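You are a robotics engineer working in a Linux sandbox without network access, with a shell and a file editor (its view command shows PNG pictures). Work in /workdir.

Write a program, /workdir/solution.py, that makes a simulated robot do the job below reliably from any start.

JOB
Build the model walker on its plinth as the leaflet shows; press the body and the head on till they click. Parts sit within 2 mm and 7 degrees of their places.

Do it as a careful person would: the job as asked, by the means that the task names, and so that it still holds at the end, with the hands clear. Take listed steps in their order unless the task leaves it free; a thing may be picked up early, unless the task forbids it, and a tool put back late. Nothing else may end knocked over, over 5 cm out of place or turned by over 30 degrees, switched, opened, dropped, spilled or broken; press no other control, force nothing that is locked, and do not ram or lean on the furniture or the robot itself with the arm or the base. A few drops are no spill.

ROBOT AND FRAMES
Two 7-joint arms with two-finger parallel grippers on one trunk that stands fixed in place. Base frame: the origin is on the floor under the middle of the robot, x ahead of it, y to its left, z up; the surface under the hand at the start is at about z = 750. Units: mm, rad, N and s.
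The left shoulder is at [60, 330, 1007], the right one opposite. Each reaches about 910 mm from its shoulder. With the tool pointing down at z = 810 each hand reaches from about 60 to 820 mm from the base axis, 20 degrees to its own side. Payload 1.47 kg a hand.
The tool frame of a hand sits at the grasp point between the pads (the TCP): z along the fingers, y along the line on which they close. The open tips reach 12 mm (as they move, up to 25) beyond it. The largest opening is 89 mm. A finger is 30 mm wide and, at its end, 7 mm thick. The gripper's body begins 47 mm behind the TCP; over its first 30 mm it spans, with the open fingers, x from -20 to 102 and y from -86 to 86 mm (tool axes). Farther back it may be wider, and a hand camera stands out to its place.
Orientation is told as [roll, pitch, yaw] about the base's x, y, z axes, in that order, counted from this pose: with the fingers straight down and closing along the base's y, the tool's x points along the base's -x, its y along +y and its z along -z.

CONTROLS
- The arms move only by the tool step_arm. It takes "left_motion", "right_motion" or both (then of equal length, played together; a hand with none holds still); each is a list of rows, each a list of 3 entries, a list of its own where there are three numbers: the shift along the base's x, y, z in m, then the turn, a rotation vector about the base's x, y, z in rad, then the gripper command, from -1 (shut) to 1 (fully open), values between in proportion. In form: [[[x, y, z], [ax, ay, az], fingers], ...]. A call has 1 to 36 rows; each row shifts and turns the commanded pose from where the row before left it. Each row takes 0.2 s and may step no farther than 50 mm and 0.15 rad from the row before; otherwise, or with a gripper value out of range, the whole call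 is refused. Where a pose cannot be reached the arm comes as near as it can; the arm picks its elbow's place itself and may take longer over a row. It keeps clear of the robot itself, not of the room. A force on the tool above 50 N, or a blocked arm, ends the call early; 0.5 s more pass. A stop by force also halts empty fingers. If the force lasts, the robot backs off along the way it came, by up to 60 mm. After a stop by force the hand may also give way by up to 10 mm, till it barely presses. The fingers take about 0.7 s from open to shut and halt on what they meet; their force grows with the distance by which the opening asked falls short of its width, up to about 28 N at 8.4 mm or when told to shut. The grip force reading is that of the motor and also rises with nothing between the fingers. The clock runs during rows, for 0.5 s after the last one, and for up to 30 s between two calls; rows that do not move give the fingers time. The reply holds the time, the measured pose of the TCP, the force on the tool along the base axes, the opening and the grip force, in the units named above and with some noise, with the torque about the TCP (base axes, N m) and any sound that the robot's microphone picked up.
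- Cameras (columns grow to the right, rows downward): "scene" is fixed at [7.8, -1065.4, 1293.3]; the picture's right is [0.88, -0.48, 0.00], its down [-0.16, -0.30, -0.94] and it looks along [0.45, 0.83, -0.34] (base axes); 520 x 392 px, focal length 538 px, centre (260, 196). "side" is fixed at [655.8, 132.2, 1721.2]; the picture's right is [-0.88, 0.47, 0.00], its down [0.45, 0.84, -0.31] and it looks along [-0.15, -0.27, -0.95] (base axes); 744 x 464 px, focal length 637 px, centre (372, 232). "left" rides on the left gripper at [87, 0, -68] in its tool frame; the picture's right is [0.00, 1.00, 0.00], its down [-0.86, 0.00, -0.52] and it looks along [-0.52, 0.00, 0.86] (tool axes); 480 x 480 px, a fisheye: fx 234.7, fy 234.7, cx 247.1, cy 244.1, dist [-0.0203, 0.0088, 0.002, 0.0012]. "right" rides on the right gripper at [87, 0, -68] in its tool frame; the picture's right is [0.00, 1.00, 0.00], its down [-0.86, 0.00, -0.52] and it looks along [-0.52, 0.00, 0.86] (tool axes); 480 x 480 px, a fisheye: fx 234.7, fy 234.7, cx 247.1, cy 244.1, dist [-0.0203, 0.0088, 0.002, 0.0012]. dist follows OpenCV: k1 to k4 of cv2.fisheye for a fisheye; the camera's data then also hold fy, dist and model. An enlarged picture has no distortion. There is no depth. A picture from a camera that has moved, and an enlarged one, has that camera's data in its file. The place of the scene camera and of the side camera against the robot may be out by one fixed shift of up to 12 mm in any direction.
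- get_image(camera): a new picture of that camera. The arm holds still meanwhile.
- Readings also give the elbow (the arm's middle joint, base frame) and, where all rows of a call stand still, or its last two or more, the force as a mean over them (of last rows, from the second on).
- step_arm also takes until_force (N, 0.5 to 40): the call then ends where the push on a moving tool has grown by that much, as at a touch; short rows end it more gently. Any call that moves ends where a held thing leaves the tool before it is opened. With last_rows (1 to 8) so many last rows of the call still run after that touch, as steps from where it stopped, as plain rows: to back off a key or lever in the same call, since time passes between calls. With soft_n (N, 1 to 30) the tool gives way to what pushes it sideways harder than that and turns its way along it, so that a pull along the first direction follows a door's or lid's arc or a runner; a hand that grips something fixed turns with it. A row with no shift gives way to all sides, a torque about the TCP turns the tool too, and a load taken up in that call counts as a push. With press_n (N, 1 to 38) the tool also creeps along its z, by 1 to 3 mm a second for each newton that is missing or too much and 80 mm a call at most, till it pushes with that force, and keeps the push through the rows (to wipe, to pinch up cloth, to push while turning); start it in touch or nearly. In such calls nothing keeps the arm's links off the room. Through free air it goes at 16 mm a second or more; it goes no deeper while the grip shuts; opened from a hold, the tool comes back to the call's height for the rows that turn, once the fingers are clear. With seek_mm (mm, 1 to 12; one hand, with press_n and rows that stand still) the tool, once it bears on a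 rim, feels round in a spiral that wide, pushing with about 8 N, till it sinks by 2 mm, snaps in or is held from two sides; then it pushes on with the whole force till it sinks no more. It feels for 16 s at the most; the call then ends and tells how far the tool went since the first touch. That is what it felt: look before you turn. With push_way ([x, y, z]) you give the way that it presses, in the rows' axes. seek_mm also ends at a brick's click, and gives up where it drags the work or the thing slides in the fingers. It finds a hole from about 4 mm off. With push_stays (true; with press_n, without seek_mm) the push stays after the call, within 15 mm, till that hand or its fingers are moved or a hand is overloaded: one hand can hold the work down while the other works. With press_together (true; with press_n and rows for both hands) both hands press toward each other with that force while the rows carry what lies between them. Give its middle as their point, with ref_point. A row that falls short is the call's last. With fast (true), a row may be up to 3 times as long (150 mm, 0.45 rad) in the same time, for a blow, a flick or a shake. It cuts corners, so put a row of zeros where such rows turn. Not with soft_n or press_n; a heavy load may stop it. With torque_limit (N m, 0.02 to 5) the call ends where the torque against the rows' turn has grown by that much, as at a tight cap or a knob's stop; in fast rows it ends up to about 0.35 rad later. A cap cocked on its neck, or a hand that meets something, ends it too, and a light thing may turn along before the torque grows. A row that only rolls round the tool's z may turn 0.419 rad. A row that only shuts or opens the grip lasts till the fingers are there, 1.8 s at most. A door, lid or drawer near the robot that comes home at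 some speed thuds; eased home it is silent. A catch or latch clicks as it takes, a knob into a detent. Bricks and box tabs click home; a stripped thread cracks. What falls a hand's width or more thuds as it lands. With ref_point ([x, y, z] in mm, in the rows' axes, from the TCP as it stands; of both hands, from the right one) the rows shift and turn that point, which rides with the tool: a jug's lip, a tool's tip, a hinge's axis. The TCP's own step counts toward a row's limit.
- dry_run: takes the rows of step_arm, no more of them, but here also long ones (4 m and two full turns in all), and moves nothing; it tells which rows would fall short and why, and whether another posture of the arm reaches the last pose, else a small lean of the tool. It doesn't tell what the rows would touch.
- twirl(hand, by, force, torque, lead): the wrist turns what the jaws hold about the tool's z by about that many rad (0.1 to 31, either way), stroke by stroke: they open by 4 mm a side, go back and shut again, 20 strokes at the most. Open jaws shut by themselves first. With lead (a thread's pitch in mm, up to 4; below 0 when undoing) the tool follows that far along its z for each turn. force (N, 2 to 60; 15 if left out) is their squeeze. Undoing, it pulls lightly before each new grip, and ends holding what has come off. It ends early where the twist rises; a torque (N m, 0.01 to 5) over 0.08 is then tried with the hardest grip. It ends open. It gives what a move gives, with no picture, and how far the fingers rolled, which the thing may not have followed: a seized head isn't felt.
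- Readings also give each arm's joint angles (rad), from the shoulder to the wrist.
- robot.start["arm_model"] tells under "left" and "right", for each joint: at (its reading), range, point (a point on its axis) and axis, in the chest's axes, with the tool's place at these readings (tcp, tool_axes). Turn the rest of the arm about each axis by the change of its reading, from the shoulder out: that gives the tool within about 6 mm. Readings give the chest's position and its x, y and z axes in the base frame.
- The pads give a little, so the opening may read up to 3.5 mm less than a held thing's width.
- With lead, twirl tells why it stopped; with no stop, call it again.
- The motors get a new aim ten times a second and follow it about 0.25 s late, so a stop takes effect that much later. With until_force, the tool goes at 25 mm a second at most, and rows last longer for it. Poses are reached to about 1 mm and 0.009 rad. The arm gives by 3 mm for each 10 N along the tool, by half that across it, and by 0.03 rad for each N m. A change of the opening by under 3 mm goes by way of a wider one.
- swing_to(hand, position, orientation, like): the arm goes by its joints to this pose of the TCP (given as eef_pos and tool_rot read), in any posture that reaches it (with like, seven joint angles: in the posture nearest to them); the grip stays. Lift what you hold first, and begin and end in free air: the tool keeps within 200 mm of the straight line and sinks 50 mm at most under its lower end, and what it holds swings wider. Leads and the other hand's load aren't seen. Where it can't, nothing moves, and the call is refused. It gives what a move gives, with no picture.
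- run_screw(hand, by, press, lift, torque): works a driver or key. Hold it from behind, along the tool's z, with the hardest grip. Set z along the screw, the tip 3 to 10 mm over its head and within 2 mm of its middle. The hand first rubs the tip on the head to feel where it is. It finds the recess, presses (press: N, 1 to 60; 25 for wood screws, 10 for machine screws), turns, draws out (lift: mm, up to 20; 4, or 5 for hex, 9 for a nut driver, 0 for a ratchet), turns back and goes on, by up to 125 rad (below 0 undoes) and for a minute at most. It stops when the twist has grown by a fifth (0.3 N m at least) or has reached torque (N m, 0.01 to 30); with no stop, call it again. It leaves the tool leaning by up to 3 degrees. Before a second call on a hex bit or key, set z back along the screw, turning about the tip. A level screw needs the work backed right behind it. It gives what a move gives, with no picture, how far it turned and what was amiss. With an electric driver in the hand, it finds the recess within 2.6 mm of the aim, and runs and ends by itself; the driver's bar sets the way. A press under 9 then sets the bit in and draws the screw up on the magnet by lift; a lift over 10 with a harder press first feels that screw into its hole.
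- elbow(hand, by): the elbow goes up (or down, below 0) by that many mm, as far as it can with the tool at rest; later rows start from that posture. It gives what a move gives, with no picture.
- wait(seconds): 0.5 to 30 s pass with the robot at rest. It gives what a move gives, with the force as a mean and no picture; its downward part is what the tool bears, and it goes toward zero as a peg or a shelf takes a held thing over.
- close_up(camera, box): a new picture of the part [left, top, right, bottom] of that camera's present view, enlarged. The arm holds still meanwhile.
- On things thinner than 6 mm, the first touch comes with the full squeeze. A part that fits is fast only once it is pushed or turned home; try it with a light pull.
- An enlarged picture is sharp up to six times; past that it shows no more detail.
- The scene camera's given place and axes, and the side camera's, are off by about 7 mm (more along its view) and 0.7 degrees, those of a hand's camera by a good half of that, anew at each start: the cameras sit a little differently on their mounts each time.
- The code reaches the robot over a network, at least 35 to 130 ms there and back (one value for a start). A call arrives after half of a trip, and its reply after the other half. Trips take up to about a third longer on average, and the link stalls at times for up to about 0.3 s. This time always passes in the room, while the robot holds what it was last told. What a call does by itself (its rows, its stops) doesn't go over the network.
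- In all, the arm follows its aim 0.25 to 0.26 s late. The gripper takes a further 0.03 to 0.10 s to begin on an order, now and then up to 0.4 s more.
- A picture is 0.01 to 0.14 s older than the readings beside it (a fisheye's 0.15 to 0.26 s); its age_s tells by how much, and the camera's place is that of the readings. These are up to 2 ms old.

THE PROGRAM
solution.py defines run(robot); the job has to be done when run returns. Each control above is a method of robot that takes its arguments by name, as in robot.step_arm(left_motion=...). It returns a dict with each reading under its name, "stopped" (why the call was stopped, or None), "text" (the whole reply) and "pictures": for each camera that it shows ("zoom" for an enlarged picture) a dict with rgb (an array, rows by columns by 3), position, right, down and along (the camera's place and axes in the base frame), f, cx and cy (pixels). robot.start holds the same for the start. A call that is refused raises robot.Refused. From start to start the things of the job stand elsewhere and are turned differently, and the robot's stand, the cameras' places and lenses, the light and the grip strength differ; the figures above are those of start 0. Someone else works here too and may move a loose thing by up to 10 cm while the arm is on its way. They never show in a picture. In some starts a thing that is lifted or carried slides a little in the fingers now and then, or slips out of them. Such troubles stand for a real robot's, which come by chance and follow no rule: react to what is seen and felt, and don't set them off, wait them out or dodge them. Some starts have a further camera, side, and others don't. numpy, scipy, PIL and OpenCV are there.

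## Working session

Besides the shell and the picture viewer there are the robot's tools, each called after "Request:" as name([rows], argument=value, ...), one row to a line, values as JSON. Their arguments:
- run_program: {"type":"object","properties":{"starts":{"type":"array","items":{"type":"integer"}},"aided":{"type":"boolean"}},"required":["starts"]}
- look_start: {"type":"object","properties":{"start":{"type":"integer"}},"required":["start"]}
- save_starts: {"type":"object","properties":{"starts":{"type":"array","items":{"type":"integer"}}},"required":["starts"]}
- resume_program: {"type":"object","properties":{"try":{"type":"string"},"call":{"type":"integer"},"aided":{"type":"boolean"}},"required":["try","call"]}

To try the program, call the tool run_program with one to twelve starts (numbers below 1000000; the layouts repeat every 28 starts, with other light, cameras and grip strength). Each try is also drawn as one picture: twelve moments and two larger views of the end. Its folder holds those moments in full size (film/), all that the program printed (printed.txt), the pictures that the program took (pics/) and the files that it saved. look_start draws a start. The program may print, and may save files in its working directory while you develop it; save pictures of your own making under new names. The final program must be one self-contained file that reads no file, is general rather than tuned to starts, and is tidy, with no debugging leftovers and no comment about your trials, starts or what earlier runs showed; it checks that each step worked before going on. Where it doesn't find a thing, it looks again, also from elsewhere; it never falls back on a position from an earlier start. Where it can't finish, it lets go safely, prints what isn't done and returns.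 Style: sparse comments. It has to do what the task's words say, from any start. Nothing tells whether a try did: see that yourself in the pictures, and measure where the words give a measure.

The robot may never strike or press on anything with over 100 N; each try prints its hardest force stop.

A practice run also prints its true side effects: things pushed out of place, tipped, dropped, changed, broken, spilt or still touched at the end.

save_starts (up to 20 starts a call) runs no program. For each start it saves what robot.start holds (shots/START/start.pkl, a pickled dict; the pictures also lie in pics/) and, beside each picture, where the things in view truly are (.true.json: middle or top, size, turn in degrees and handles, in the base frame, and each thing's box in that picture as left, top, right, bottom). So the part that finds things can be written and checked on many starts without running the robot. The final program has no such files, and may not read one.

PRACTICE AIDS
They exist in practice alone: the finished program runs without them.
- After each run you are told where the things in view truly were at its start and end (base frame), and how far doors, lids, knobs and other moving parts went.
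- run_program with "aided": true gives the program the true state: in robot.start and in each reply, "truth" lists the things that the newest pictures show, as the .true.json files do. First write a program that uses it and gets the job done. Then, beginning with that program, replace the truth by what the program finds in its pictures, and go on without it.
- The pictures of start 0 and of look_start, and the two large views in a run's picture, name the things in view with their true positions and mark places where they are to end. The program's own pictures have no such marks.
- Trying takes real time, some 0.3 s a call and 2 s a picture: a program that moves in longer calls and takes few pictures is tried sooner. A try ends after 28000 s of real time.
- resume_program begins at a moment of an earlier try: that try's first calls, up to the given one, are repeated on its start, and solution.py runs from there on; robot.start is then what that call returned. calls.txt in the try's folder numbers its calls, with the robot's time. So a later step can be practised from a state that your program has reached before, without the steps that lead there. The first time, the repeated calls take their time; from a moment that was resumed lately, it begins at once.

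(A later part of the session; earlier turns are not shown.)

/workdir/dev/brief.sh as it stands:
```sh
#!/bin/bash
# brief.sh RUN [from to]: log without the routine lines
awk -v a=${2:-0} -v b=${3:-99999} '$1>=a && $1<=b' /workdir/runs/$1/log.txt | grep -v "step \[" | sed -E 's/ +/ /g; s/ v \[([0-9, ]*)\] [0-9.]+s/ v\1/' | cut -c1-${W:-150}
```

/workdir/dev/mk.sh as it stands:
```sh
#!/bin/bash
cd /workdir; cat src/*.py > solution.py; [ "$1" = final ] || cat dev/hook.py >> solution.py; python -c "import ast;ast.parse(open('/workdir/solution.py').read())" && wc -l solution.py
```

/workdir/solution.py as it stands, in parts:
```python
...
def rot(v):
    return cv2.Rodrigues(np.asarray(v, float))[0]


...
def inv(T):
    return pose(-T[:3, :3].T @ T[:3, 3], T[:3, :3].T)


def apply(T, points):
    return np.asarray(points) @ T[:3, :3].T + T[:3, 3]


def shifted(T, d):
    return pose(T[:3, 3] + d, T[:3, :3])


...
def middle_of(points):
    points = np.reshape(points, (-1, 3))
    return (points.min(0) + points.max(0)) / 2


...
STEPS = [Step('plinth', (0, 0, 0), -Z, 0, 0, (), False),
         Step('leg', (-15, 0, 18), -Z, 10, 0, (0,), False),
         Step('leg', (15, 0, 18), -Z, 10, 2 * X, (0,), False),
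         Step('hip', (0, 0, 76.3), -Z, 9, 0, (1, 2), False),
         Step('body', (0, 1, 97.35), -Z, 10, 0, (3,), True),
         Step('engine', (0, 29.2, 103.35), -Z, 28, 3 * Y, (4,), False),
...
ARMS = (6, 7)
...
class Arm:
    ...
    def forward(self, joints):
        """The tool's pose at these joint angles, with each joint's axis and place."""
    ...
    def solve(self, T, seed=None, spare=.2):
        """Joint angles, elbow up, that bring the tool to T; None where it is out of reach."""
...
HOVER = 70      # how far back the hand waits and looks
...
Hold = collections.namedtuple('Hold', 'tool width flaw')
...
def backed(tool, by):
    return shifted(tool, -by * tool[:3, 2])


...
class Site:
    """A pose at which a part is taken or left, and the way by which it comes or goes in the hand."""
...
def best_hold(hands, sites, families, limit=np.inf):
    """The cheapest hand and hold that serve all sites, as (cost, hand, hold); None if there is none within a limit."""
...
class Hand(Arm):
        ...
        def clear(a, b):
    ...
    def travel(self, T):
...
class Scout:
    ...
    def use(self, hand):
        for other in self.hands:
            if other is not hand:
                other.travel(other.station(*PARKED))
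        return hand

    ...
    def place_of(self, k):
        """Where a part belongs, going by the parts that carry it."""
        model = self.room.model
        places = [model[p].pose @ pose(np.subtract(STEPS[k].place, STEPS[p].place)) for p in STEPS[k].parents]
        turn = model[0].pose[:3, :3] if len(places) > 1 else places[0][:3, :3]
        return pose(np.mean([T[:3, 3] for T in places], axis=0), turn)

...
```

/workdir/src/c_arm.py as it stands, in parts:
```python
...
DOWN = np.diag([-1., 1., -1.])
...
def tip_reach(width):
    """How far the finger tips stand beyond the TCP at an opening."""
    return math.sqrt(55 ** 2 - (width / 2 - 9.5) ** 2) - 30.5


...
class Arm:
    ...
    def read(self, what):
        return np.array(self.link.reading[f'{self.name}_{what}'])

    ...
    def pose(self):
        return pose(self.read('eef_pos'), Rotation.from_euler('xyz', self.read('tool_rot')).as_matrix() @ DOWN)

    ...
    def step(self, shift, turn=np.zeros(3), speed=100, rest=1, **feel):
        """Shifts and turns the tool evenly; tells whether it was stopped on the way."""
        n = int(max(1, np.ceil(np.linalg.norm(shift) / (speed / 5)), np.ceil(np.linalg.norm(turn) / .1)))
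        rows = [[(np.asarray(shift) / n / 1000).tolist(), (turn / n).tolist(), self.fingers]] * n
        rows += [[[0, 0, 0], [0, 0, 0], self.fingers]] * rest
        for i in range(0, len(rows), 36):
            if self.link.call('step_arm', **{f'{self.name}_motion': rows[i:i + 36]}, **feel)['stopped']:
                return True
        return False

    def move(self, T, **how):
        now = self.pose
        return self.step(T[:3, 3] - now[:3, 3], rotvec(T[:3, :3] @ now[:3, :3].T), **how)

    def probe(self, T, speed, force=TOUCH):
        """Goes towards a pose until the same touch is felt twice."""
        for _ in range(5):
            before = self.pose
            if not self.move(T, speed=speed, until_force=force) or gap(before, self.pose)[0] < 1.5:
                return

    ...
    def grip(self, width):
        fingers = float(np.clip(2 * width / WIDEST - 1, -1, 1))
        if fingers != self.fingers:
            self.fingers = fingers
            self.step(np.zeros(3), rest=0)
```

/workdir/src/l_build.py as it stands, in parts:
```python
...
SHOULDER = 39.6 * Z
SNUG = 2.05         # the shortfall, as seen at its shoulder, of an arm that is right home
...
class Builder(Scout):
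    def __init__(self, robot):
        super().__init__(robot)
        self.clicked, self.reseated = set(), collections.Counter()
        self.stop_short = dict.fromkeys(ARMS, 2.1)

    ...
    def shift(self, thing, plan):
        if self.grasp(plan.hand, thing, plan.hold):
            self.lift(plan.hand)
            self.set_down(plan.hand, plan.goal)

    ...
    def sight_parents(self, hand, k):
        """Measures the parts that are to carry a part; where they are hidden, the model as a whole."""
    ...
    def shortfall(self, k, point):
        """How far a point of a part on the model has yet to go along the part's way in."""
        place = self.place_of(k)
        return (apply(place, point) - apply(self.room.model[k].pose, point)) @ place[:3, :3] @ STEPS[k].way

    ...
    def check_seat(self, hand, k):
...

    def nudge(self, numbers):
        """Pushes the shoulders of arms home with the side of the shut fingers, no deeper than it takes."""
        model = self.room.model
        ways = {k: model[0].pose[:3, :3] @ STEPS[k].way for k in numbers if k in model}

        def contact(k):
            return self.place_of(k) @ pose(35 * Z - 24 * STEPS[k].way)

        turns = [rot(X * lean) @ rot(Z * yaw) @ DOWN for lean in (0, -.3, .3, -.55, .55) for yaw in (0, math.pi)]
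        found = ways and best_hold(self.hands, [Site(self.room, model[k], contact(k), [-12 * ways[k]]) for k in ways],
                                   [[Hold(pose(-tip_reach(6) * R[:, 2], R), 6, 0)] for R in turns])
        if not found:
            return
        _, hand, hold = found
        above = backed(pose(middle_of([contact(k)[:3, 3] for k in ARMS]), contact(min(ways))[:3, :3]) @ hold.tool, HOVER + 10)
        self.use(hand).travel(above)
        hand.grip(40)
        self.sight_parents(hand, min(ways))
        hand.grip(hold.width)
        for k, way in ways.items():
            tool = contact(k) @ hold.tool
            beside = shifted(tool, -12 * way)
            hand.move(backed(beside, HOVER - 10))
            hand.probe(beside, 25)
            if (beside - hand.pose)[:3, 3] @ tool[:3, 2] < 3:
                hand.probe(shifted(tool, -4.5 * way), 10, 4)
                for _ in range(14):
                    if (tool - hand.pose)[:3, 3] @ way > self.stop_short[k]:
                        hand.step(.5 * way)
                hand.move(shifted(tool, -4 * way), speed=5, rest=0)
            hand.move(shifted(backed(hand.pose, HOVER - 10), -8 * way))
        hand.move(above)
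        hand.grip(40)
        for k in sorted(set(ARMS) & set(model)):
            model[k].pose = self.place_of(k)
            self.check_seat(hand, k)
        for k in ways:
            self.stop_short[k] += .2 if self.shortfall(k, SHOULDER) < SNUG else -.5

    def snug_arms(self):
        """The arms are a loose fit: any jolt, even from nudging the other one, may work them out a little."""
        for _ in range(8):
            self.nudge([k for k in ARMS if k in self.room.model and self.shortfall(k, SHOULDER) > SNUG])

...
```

```bash
cd /workdir && cp -r src bak/src_047 && python - <<'E'
p='src/l_build.py'; s=open(p).read()
a=s.index("    def nudge(self, numbers):"); b=s.index("    def snug_arms(self):")
s=s[:a]+'''    def nudge(self, numbers):
        """Pushes the shoulders of arms home with the edge of a finger."""
        model, width = self.room.model, 40
        ways = {k: model[0].pose[:3, :3] @ STEPS[k].way for k in numbers if k in model}

        def poised(k):
            return self.place_of(k) @ pose(35 * Z - 29.5 * STEPS[k].way)

        turns = [rot(X * lean) @ rot(Z * yaw) @ DOWN for lean in (0, -.3, .3, -.55, .55) for yaw in (0, math.pi)]
        families = [[Hold(pose(R @ (0, side * (width / 2 + 6), -tip_reach(width)), R), width, .1 * side * R[2, 1])]
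                    for R in turns for side in (-1, 1)]
        found = ways and best_hold(self.hands, [Site(self.room, model[k], poised(k), [-7 * ways[k]]) for k in ways], families)
        if not found:
            return
        _, hand, hold = found
        above = backed(pose(middle_of([poised(k)[:3, 3] for k in ARMS]), poised(min(ways))[:3, :3]) @ hold.tool, HOVER + 10)
        self.use(hand).travel(above)
        hand.grip(width)
        self.sight_parents(hand, min(ways))
        for k, way in ways.items():
            tool = poised(k) @ hold.tool
            beside = shifted(tool, -7 * way)
            hand.move(backed(beside, HOVER - 10))
            hand.probe(beside, 25)
            if (beside - hand.pose)[:3, 3] @ tool[:3, 2] < 3:
                hand.probe(tool, 10, 4)
                self.roll_in(hand, k, inv(hold.tool)[:3, 3])
            hand.move(shifted(backed(hand.pose, HOVER - 10), -8 * way))
        hand.move(above)
        for k in sorted(set(ARMS) & set(model)):
            model[k].pose = self.place_of(k)
            self.check_seat(hand, k)
        for k in ways:
            self.stop_short[k] += .2 if self.shortfall(k, SHOULDER) < SNUG else -.4

    def roll_in(self, hand, k, tip):
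        """Sweeps a finger's tip to an arm's shoulder and back. The wrist's roll is much finer than a shift."""
        place, rolled = self.place_of(k), 0
        way = place[:3, :3] @ STEPS[k].way
        axis = hand.pose[:3, 2] * np.sign(np.cross(hand.pose[:3, :3] @ tip, way) @ hand.pose[:3, 2])
        edges = tip + np.outer((-15.5, 15.5), X) - 10 * Z
        for share in (.7, 1, 1):
            left = ((place[:3, 3] - apply(hand.pose, edges)) @ way).min() - 9 - self.stop_short[k]
            roll = np.clip(share * left / abs(tip[1]), 0, .3 - rolled)
            hand.step(0 * way, axis * roll, speed=4, rest=2)
            rolled += roll
        hand.step(0 * way, -axis * rolled, speed=6, rest=0)

'''+s[b:]
s=s.replace("dict.fromkeys(ARMS, 2.1)","dict.fromkeys(ARMS, 1.2)")
open(p,'w').write(s)
p='src/c_arm.py'; s=open(p).read()
s=s.replace("np.ceil(np.linalg.norm(turn) / .1)))","np.ceil(np.linalg.norm(turn) / min(.1, speed / 200))))")
open(p,'w').write(s)
E
cat > dev/e7_code.py <<'E'
model=room.model; rec=[]
_st=Arm.step
def st(s,shift,turn=np.zeros(3),_st=_st,rec=rec,**k):
    p0=s.pose; r=_st(s,shift,turn,**k)
    if not np.any(shift) and np.any(turn) and k.get('rest')==2: rec.append(np.linalg.norm((s.pose-p0)[:3,3]))
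    return r
Arm.step=st
def go(k,d,B=B,rec=rec):
    B.stop_short[k]=d; rec.clear(); B.nudge([k])
    return [B.shortfall(j,SHOULDER) for j in ARMS]
p=go(6,3); n=0; vs=[1.5,1,.5,0]
for trial in range(36):
    k=6+int(np.argmax(p))
    if max(p)<2.1: k=6+trial%2; v=-2.5
    else: v=vs[n%4]; n+=1
    q=go(k,v); print('%.1f k%d: own %.1f>%.1f other %.1f>%.1f'%(v,k,p[k-6],q[k-6],p[7-k],q[7-k]),' '.join('%.1f'%x for x in rec)); p=q
E
dev/mk.sh; cat dev/e7.py >> solution.py; python dev/show.py 047_start91 13 15 2>&1 | tail -2
```

```text
2297 solution.py
```

Request:
resume_program(try="027_start76", call=342, aided=true)

```text
start 76: the program ran to its end; ended at 1232 s after 524 calls; force stops 0; side effects: none; picture: runs/048_start76/film.png
truly, at the start (base frame, mm): display plinth middle [484.0, 44.0, 775.0], turned -35.0 degrees; walker leg middle [476.0, -73.0, 792.0], turned -153.0 degrees; walker leg middle [436.0, -244.0, 783.0], turned 50.0 degrees; walker hip block middle [498.0, -183.0, 774.0], turned -128.0 degrees; engine pack middle [598.0, 175.0, 782.0], turned 173.0 degrees; claw arm middle [730.0, 176.0, 784.0], turned 31.0 degrees; drill arm middle [676.0, -117.0, 784.0], turned 23.0 degrees; walker body middle [623.0, 62.0, 785.0], turned 114.0 degrees; walker head middle [724.0, 120.0, 769.0], turned 5.0 degrees; cream project board middle [605.0, -29.0, 754.0], turned -93.0 degrees
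truly, at the end (base frame, mm): display plinth middle [404.0, 44.0, 766.0], turned -35.0 degrees; walker leg middle [389.0, 48.0, 801.0], turned -35.0 degrees; walker leg middle [414.0, 31.0, 801.0], turned -35.0 degrees; walker hip block middle [404.0, 42.0, 841.0], turned -34.0 degrees; engine pack middle [421.0, 67.0, 876.0], turned -34.0 degrees; claw arm middle [374.0, 49.0, 862.0], turned -34.0 degrees; drill arm middle [422.0, 15.0, 862.0], turned -34.0 degrees; walker body middle [405.0, 44.0, 873.0], turned -34.0 degrees; walker head middle [405.0, 44.0, 902.0], turned -34.0 degrees; cream project board middle [605.0, -29.0, 754.0], turned -93.0 degrees
1.5 k7: own 2.8>2.6 other 1.3>1.8 0.9 0.6 1.1
1.0 k7: own 2.6>1.3 other 1.8>1.9 1.3 1.0
-2.5 k6: own 1.9>0.6 other 1.3>2.0 0.5 1.0
-2.5 k7: own 2.0>1.2 other 0.6>1.5 1.3 0.4 1.2
-2.5 k6: own 1.5>1.4 other 1.2>2.1 0.9 0.3 1.1
-2.5 k7: own 2.1>0.6 other 1.4>1.8 1.3 2.1 1.2
-2.5 k6: own 1.8>1.6 other 0.6>2.3 0.7 0.7 1.1
0.5 k7: own 2.3>1.2 other 1.6>1.6 1.7 1.6
-2.5 k6: own 1.6>0.5 other 1.2>2.1 1.3 1.6 1.4
-2.5 k7: own 2.1>2.1 other 0.5>-0.0 
-2.5 k6: own -0.0>1.7 other 2.1>2.5 0.8 0.7
0.0 k7: own 2.5>1.2 other 1.7>1.4 0.9 0.6
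-2.5 k6: own 1.4>0.1 other 1.2>2.0 1.5 0.4
-2.5 k7: own 2.0>0.3 other 0.1>2.3 1.5 0.6
1.5 k6: own 2.3>1.4 other 0.3>2.4 1.3 0.6 0.1
1.0 k7: own 2.4>1.0 other 1.4>1.5 0.6 1.6 2.1
-2.5 k6: own 1.5>1.6 other 1.0>2.1 1.4 0.6
-2.5 k7: own 2.1>1.3 other 1.6>1.6 1.7 0.4
-2.5 k6: own 1.6>1.7 other 1.3>2.1 2.0 1.2
0.5 k7: own 2.1>1.1 other 1.7>1.4 1.4 0.1 1.1
-2.5 k6: own 1.4>1.7 other 1.1>2.2 1.6 0.7 1.2
0.0 k7: own 2.2>1.4 other 1.7>2.0 1.0 0.8 0.0
-2.5 k6: own 2.0>1.6 other 1.4>2.2 1.0 1.4
1.5 k7: own 2.2>1.5 other 1.6>1.5 1.6 2.0
-2.5 k6: own 1.5>2.0 other 1.5>2.2 0.8 1.2 1.0
1.0 k7: own 2.2>1.3 other 2.0>1.4 1.4 0.4 1.1
-2.5 k6: own 1.4>0.1 other 1.3>2.1 1.1 1.1 1.9
0.5 k7: own 2.1>1.1 other 0.1>1.5 1.3 1.2 1.0
-2.5 k6: own 1.5>1.5 other 1.1>2.1 1.8 0.5
0.0 k7: own 2.1>1.3 other 1.5>1.8 0.8 0.7
-2.5 k6: own 1.8>0.2 other 1.3>2.2 2.4 1.2
1.5 k7: own 2.2>1.8 other 0.2>1.6 1.4 0.1
-2.5 k6: own 1.6>0.1 other 1.8>2.4 1.4 0.8 0.2
1.0 k7: own 2.4>2.1 other 0.1>0.3 1.1 0.1 1.2
-2.5 k6: own 0.3>0.1 other 2.1>2.1 1.6 1.2
0.5 k7: own 2.1>2.1 other 0.1>0.2
```

View /tmp/v.png

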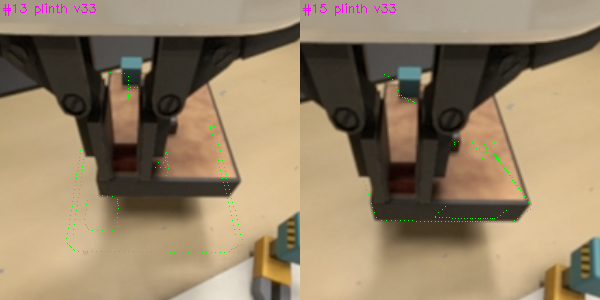

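```bash
cd /workdir && tail -42 runs/048_start76/log.txt | sed -E 's/ +/ /g' | cut -c1-170
```

```text
 1185 c476 #166 track body [406 43 872] ag 89/88 moved 0.3/0.4 err [0.7 -0.6 -1.0] yaw 0.2 tilt 0.5/0 v [166] 0.1s
 1185 c477 #167 track claw [374 48 861] ag 80/74 moved 1.1/0.5 err [0.5 -0.8 -1.1] yaw 0.4 tilt 0.4/0 v [167] 0.1s
 1185 c477 => [-0.1 0.2 -1.1] 0.5 deg sh 0.1
 1185 c477 check_seat 
 1185 c478 #168 track body [406 43 872] ag 89/88 moved 0.3/0.6 err [0.9 -0.6 -0.9] yaw 0.4 tilt 0.4/0 v [168] 0.1s
 1185 c479 #169 track drill [422 14 861] ag 68/79 moved 1.5/4.7 err [0.5 -0.7 -0.9] yaw 0.5 tilt 4.3/4 v [169] 0.1s
 1185 c479 => [1.3 -0.1 -0.8] 4.7 deg sh 2.4
 1185 c479 nudge [7]
 1185 c480 #170 track body [406 43 872] ag 90/88 moved 0.1/0.1 err [1.0 -0.6 -0.9] yaw 0.3 tilt 0.4/0 v [170] 0.1s
 1191 c482 step [1.6 -0.7 -61.2] uf 5 -> [449.3 -19.3 893.9] F [0.6 -0.4 -0.2] op 40.1 
 1192 c483 step [-5.5 5.2 1.9] uf 4 -> [445.0 -13.5 896.5] F [-0.4 -0.6 -1.0] op 40.1 
 1203 c489 check_seat 
 1203 c490 #171 track body [406 43 872] ag 86/88 moved 0.4/0.2 err [0.7 -0.5 -1.0] yaw 0.3 tilt 0.3/0 v [171] 0.1s
 1203 c491 #172 track claw [374 48 861] ag 79/77 moved 1.1/0.5 err [0.1 -0.7 -1.1] yaw 0.3 tilt 0.3/0 v [172] 0.1s
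 1203 c491 => [-0.3 -0.1 -1.0] 0.5 deg sh 0.3
 1203 c491 check_seat 
 1203 c492 #173 track body [406 44 872] ag 88/87 moved 0.1/0.1 err [0.7 -0.5 -0.9] yaw 0.3 tilt 0.3/0 v [173] 0.1s
 1203 c493 #174 track drill [422 14 861] ag 63/77 moved 1.3/4.4 err [-0.1 -0.7 -0.7] yaw 0.6 tilt 4.1/4 v [174] 0.1s
 1203 c493 => [1.0 -0.3 -0.6] 4.4 deg sh 2.1
 1203 c493 nudge [6]
 1203 c494 #175 track body [406 43 872] ag 87/88 moved 0.1/0.1 err [0.6 -0.5 -0.9] yaw 0.3 tilt 0.3/0 v [175] 0.1s
 1209 c496 step [0.6 -0.7 -59.3] uf 5 -> [333.3 59.2 896.3] F [-0.1 0.5 -0.1] op 40.1 
 1210 c497 step [4.5 -2.7 -1.2] uf 4 -> [337.9 56.4 894.9] F [0.6 0.4 -0.7] op 40.1 
 1222 c503 check_seat 
 1222 c504 #176 track body [406 43 873] ag 90/80 moved 0.6/0.7 err [0.6 -0.5 -0.3] yaw -0.4 tilt 0.5/0 v [176] 0.1s
 1222 c505 #177 track claw [374 49 861] ag 77/77 moved 1.5/0.6 err [0.4 -0.3 -1.0] yaw -0.3 tilt 0.3/0 v [177] 0.1s
 1222 c505 => [-0.2 0.1 -1.5] 0.6 deg sh 0.1
 1222 c505 check_seat 
 1222 c506 #178 track body [406 44 872] ag 90/89 moved 0.4/0.4 err [0.8 -0.5 -0.7] yaw -0.4 tilt 0.3/0 v [178] 0.1s
 1222 c507 #179 track drill [422 14 861] ag 66/80 moved 1.3/4.5 err [-0.3 -0.8 -0.5] yaw -0.0 tilt 4.2/4 v [179] 0.1s
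 1222 c507 => [1.1 -0.2 -0.6] 4.5 deg sh 2.1
 1222 c507 nudge [7]
 1222 c508 #180 track body [406 44 872] ag 89/87 moved 0.0/0.1 err [0.7 -0.5 -0.7] yaw -0.4 tilt 0.3/0 v [180] 0.1s
 1228 c510 step [-0.9 -0.7 -57.0] uf 5 -> [447.5 -19.2 899.3] F [0.6 0.3 0.0] op 40.1 
 1231 c512 check_seat 
 1231 c513 #181 track body [406 43 873] ag 90/83 moved 0.5/0.4 err [1.1 -0.6 -0.4] yaw -0.5 tilt 0.6/0 v [181] 0.1s
 1231 c514 #182 track claw [375 49 861] ag 75/78 moved 1.9/0.6 err [0.7 -0.5 -1.4] yaw -0.3 tilt 0.2/0 v [182] 0.1s
 1231 c514 => [-0.3 -0.1 -1.9] 0.6 deg sh 0.2
 1231 c514 check_seat 
 1231 c515 #183 track body [406 43 872] ag 89/84 moved 0.6/0.5 err [0.9 -0.6 -0.9] yaw -0.4 tilt 0.3/0 v [183] 0.1s
 1231 c516 #184 track drill [422 14 861] ag 70/80 moved 1.3/4.4 err [-0.2 -0.9 -0.8] yaw 0.1 tilt 4.2/4 v [184] 0.1s
 1231 c516 => [1.1 -0.2 -0.7] 4.4 deg sh 2.1
```

```bash
cd /workdir && cp dev/e7_code.py dev/e7_roll.py && cat > dev/e7_code.py <<'E'
hand=B.hands[0]
T=B.place_of(4)@pose(140*Z,rot(X*.3)@DOWN)
if hand.solve(T) is None: T=B.place_of(4)@pose(140*Z,rot(X*.3)@rot(Z*math.pi)@DOWN)
hand.travel(T); Tq=hand.forward(hand.solve(T))[0]
def roll(ax,a,hand=hand):
    q=hand.read('joint angles'); p=hand.pose; hand.step(np.zeros(3),ax*a,speed=4,rest=2)
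    print(np.round((hand.read('joint angles')-q)*1000).astype(int),np.round((hand.pose-p)[:3,3],1))
print('rest'); [roll(Z,0) for _ in range(3)]
print('cmd'); [roll(Tq[:3,2],a) for a in (.1,.05,.02,-.17)]
print('meas'); [roll(hand.pose[:3,2],a) for a in (.1,.05,.02,-.17)]
print(hand.forward(hand.read('joint angles'))[1][6],hand.pose[:3,2],Tq[:3,2])
E
dev/mk.sh; cat dev/e7.py >> solution.py
```

```text
2297 solution.py
```

Request:
resume_program(try="027_start76", call=342, aided=true)

```text
start 76: the program ran to its end; ended at 573 s after 20 calls; force stops 0; side effects: none; picture: runs/049_start76/film.png
truly, at the start (base frame, mm): display plinth middle [484.0, 44.0, 775.0], turned -35.0 degrees; walker leg middle [476.0, -73.0, 792.0], turned -153.0 degrees; walker leg middle [436.0, -244.0, 783.0], turned 50.0 degrees; walker hip block middle [498.0, -183.0, 774.0], turned -128.0 degrees; engine pack middle [598.0, 175.0, 782.0], turned 173.0 degrees; claw arm middle [730.0, 176.0, 784.0], turned 31.0 degrees; drill arm middle [676.0, -117.0, 784.0], turned 23.0 degrees; walker body middle [623.0, 62.0, 785.0], turned 114.0 degrees; walker head middle [724.0, 120.0, 769.0], turned 5.0 degrees; cream project board middle [605.0, -29.0, 754.0], turned -93.0 degrees
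truly, at the end (base frame, mm): display plinth middle [404.0, 44.0, 766.0], turned -35.0 degrees; walker leg middle [389.0, 48.0, 801.0], turned -35.0 degrees; walker leg middle [413.0, 31.0, 801.0], turned -35.0 degrees; walker hip block middle [403.0, 42.0, 841.0], turned -35.0 degrees; engine pack middle [421.0, 68.0, 876.0], turned -35.0 degrees; claw arm middle [373.0, 51.0, 862.0], turned -35.0 degrees; drill arm middle [422.0, 15.0, 862.0], turned -33.0 degrees; walker body middle [405.0, 45.0, 873.0], turned -35.0 degrees; walker head middle [405.0, 44.0, 902.0], turned -35.0 degrees; cream project board middle [605.0, -29.0, 754.0], turned -93.0 degrees
rest
[0 0 0 0 2 0 1] [0.1 0.  0.1]
[0 0 0 0 0 0 0] [0. 0. 0.]
[0 0 0 0 0 0 0] [0. 0. 0.]
cmd
[   0   -2   -1    3    2   -7 -101] [-0.1 -1.1  0. ]
[  0   2   0  -3   1   4 -52] [ 0.   0.4 -0.2]
[  0  -5   0   3  -1  -4 -16] [0.2 0.2 1. ]
[ -5   7   5  -2   0   2 166] [ 0.2  0.1 -2.1]
meas
[   0   -4   -4    0    3   -2 -105] [0.2 0.  1.1]
[  2  -3   2   4  -3   0 -40] [-1.2 -0.4  0.3]
[  1   7   2  -7   0   6 -23] [ 0.3 -0.7  0. ]
[ -7  -7   3  12   1  -9 168] [-0.7  1.5 -1.6]
[-0.16797673 -0.24104293  0.95586721] [ 0.16850174  0.23928335 -0.95621684] [ 0.16883512  0.24315623 -0.95518048]
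```

```bash
cd /workdir && sed -i 's/@ tool\[:3, 2\] < 3:/@ tool[:3, 2] < 7:/; s/dict.fromkeys(ARMS, 1.2)/dict.fromkeys(ARMS, .8)/' src/l_build.py && cat > dev/e7_code.py <<'E'
model=room.model
_roll=Builder.roll_in
def lin(s,hand,k,tip):
    place=s.place_of(k); way=place[:3,:3]@STEPS[k].way; edges=tip+np.outer((-15.5,15.5),X)-10*Z
    for share in (.7,1,1):
        left=((place[:3,3]-apply(hand.pose,edges))@way).min()-9-s.stop_short[k]
        if left>.2: hand.step(way*share*left,speed=3,rest=2)
    hand.step(-4*way,speed=4,rest=0)
def opening(k,d,B=B,R=R,model=model):
    hand=B.hands[0]; way=R@STEPS[k].way
    Q=[Q for Q in (rot(Z*math.pi/2)@DOWN,rot(-Z*math.pi/2)@DOWN) if hand.solve(B.place_of(4)@pose(60*Z,Q)) is not None][0]; H=pose(-tip_reach(15)*Q[:,2],Q)
    poised=lambda k:B.place_of(k)@pose(43*Z-(9+5+7.5+5)*STEPS[k].way)
    above=backed(pose(middle_of([poised(j)[:3,3] for j in ARMS]),poised(6)[:3,:3])@H,75)
    hand.travel(above); hand.grip(40); B.sight_parents(hand,k); hand.grip(10); tool=poised(k)@H; beside=shifted(tool,-7*way)
    hand.move(backed(beside,55)); hand.probe(beside,25); hand.move(tool,speed=10,rest=3)
    tip=apply(hand.pose,(0,0,tip_reach(15)-4)); left=(B.place_of(k)[:3,3]-tip)@way-9-7.5-d
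    hand.grip(2*left); got=hand.opening; hand.grip(4)
    hand.move(shifted(backed(hand.pose,55),-8*way)); hand.move(above); hand.grip(40)
    for j in ARMS: model[j].pose=B.place_of(j); B.check_seat(hand,j)
    return '%.1f'%(got-2*left)
for name,d,n in (('open',.8,14),('lin',.8,14),('roll',.8,14)):
    Builder.roll_in=lin if name=='lin' else _roll; out=[]
    for trial in range(n):
        k=6+trial%2; B.stop_short[k]=d
        x=opening(k,d) if name=='open' else B.nudge([k])
        out.append('%s:%.1f/%.1f%s'%('cd'[k-6],*[B.shortfall(j,SHOULDER) for j in ARMS],'(%s)'%x if x else ''))
    print(name,*out)
E
dev/mk.sh; cat dev/e7.py >> solution.py
```

```text
2297 solution.py
```

Request:
resume_program(try="027_start76", call=342, aided=true)

```text
start 76: the program ran to its end; ended at 1258 s after 599 calls; force stops 0; side effects: none; picture: runs/050_start76/film.png
truly, at the start (base frame, mm): display plinth middle [484.0, 44.0, 775.0], turned -35.0 degrees; walker leg middle [476.0, -73.0, 792.0], turned -153.0 degrees; walker leg middle [436.0, -244.0, 783.0], turned 50.0 degrees; walker hip block middle [498.0, -183.0, 774.0], turned -128.0 degrees; engine pack middle [598.0, 175.0, 782.0], turned 173.0 degrees; claw arm middle [730.0, 176.0, 784.0], turned 31.0 degrees; drill arm middle [676.0, -117.0, 784.0], turned 23.0 degrees; walker body middle [623.0, 62.0, 785.0], turned 114.0 degrees; walker head middle [724.0, 120.0, 769.0], turned 5.0 degrees; cream project board middle [605.0, -29.0, 754.0], turned -93.0 degrees
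truly, at the end (base frame, mm): display plinth middle [404.0, 44.0, 766.0], turned -35.0 degrees; walker leg middle [389.0, 48.0, 801.0], turned -35.0 degrees; walker leg middle [414.0, 31.0, 801.0], turned -35.0 degrees; walker hip block middle [403.0, 42.0, 841.0], turned -35.0 degrees; engine pack middle [422.0, 68.0, 876.0], turned -35.0 degrees; claw arm middle [373.0, 50.0, 862.0], turned -35.0 degrees; drill arm middle [421.0, 15.0, 862.0], turned -35.0 degrees; walker body middle [405.0, 44.0, 873.0], turned -35.0 degrees; walker head middle [405.0, 44.0, 902.0], turned -35.0 degrees; cream project board middle [605.0, -29.0, 754.0], turned -93.0 degrees
open c:2.8/3.0(-1.0) d:2.9/3.1(-0.3) c:0.4/3.1(-0.8) d:3.1/3.0(-0.3) c:2.9/2.9(0.1) d:3.0/2.6(-0.3) c:2.7/2.8(-1.0) d:2.8/2.5(-0.3) c:3.0/2.4(-0.4) d:3.1/2.4(-0.1) c:2.8/2.4(-0.1) d:3.0/2.2(0.2) c:2.6/2.3(0.1) d:2.7/2.3(0.1)
lin c:0.4/1.8 d:2.2/1.3 c:1.7/1.7 d:1.8/1.2 c:1.2/1.4 d:1.2/1.3 c:1.3/1.5 d:1.5/1.3 c:1.0/1.3 d:1.2/1.2 c:1.5/1.3 d:1.6/0.9 c:1.4/1.4 d:2.0/1.3
roll c:1.9/1.4 d:2.1/1.4 c:2.2/1.7 d:2.3/1.3 c:1.3/1.4 d:1.3/1.3 c:0.5/1.6 d:2.3/1.2 c:1.5/1.5 d:1.8/1.8 c:1.5/2.2 d:1.7/1.6 c:1.6/1.7 d:1.7/2.2
```

```bash
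cd /workdir && cp bak/src_047/c_arm.py src/c_arm.py && python - <<'E'
p='src/l_build.py'; s=open(p).read()
a=s.index("    def nudge(self, numbers):"); b=s.index("    def snug_arms(self):")
s=s[:a]+'''    def nudge(self, numbers):
        """Pushes the shoulders of arms home with the edge of a finger, no deeper than it takes."""
        model, width = self.room.model, 40
        ways = {k: model[0].pose[:3, :3] @ STEPS[k].way for k in numbers if k in model}

        def contact(k):
            return self.place_of(k) @ pose(35 * Z - 24.5 * STEPS[k].way)

        turns = [rot(X * lean) @ rot(Z * yaw) @ DOWN for lean in (0, -.3, .3, -.55, .55) for yaw in (0, math.pi)]
        families = [[Hold(pose(R @ (0, side * (width / 2 + 6), -tip_reach(width)), R), width, .1 * side * R[2, 1])]
                    for R in turns for side in (-1, 1)]
        found = ways and best_hold(self.hands, [Site(self.room, model[k], contact(k), [-12 * ways[k]]) for k in ways], families)
        if not found:
            return
        _, hand, hold = found
        above = backed(pose(middle_of([contact(k)[:3, 3] for k in ARMS]), contact(min(ways))[:3, :3]) @ hold.tool, HOVER + 10)
        self.use(hand).travel(above)
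        hand.grip(width)
        self.sight_parents(hand, min(ways))
        for k, way in ways.items():
            tool = contact(k) @ hold.tool
            beside = shifted(tool, -12 * way)
            hand.move(backed(beside, HOVER - 10))
            hand.probe(beside, 25)
            if (beside - hand.pose)[:3, 3] @ tool[:3, 2] < 7:
                hand.probe(shifted(tool, -5 * way), 10, 4)
                for share in (.7, 1, 1):
                    left = (contact(k) - hand.pose @ inv(hold.tool))[:3, 3] @ way - self.stop_short[k]
                    if left > .2:
                        hand.step(way * share * min(left, 6), speed=3, rest=2)
                hand.step(-4 * way, speed=4, rest=0)
            hand.move(shifted(backed(hand.pose, HOVER - 10), -8 * way))
        hand.move(above)
        for k in sorted(set(ARMS) & set(model)):
            model[k].pose = self.place_of(k)
            self.check_seat(hand, k)
        for k in ways:
            self.stop_short[k] += .2 if self.shortfall(k, SHOULDER) < SNUG else -.4

'''+s[b:]
open(p,'w').write(s)
E
W=140 dev/brief.sh 047_start94 560 845 | grep -v "track" | head -90
```

```text
 565 c393 push_home [0.1 0.9 11.8]
 569 c395 arm_lost 
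 569 c396 => True
 569 c396 => True [0.1 -0.2 4.6]
 574 c399 check_seat 
 574 c401 => [0.1 0.5 5.9] 0.8 deg
 574 c401 attach 7 drill
 574 c401 TROUBLE the drill is not to be seen
 574 c401 survey 
 583 c409 review 
 583 c409 => True 1:[-0.8 0.0 -0.3] 0.6 deg 2:[-0.7 -0.3 -0.1] 0.8 deg 3:[0.0 -0.2 0.1] 0.5 deg 4:[0.5 0.5 -0.3] 0.6 deg 5:[0.1 -0.4 -0.1] 1
 583 c411 #132 recog drill [600 300 764] ag 80/69 riv [] v132, 133
 583 c411 => missing [] built [0, 1, 2, 3, 4, 5, 6, 8]
 583 c411 inspect 
 608 c418 review 
 608 c418 => True 1:[0.2 0.1 -0.6] 0.5 deg 2:[-0.1 -0.3 -0.1] 0.3 deg 3:[0.2 0.0 0.5] 0.9 deg 4:[-0.2 -0.4 -0.6] 0.8 deg 5:[0.3 -0.1 0.2] 1.
 608 c418 attach 7 drill
 608 c418 grasp left drill w24.0 slant 30 tip [-6 0 31] flaw 0.84
 628 c425 => True op 24.3
 630 c426 set_down [572 20 758] tilt 0 slant 60
 631 c428 TROUBLE swing_to was refused: it found no way there; nothing moved
 631 c428 REFUSED left from [578 294 923] [0.25 -0.02 -0.19 2.39 0.54 0.31 2.36] to [588 42 942] [0.16 0.83 0.00 1.14 0.90 1.73 -2.16]
 650 c439 grasp left drill w24.0 slant 0 tip [12 0 22] flaw 0.67
 663 c446 => True op 23.4
 677 c456 #151 recog drill [473 227 850] ag 51/24 DOUBT riv [65] v143
 677 c456 TROUBLE the drill is not seen in the fingers
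 677 c456 withdraw 
 683 c458 put_away 
 697 c466 survey 
 703 c473 review 
 703 c473 => True 1:[-0.9 -0.0 -0.2] 0.7 deg 2:[-0.9 -0.4 -0.0] 0.9 deg 3:[0.0 -0.2 0.1] 0.4 deg 4:[0.5 0.5 -0.4] 0.7 deg 5:[0.1 -0.4 -0.1] 
 703 c473 => missing [] built [0, 1, 2, 3, 4, 5, 6, 8]
 703 c473 inspect 
 724 c482 review 
 724 c482 => True 1:[-0.3 -0.1 -0.8] 0.6 deg 2:[-0.2 -0.6 -0.3] 0.8 deg 3:[0.0 0.0 0.0] 0.0 deg 4:[0.3 -0.6 -0.3] 1.4 deg 5:[0.2 0.3 0.5] 1.
 724 c482 attach 7 drill
 724 c482 grasp left drill w24.0 slant 0 tip [12 0 22] flaw 0.67
 737 c488 => True op 23.6
 749 c498 #176 recog drill [451 192 864] ag 81/33 DOUBT riv [] v155
 749 c498 TROUBLE the drill is not seen in the fingers
 749 c498 withdraw 
 756 c500 put_away 
 769 c508 survey 
 777 c515 review 
 777 c515 => True 1:[-1.0 -0.1 -0.2] 0.8 deg 2:[-1.0 -0.5 -0.0] 0.9 deg 3:[-0.0 -0.3 -0.0] 0.5 deg 4:[0.6 0.6 -0.4] 0.7 deg 5:[0.0 -0.5 -0.1
 777 c515 => missing [] built [0, 1, 2, 3, 4, 5, 6, 8]
 777 c515 inspect 
 794 c523 review 
 794 c523 => True 1:[-0.4 0.0 -0.9] 0.4 deg 2:[-0.2 -0.1 -0.7] 0.4 deg 3:[0.3 0.6 0.1] 1.5 deg 4:[-0.1 -0.5 -0.1] 0.4 deg 5:[0.7 -0.2 0.3] 1
 794 c523 attach 7 drill
 794 c523 grasp left drill w24.0 slant 0 tip [12 0 22] flaw 0.67
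 809 c529 => True op 24.0
 828 c544 push_home [14.9 -1.0 -0.6]
 833 c548 => True [1.0 -1.1 0.4]
 839 c551 check_seat 
 839 c553 => [2.1 0.0 -1.6] 4.4 deg sh 3.0
 839 c553 nudge (6, 7)
```

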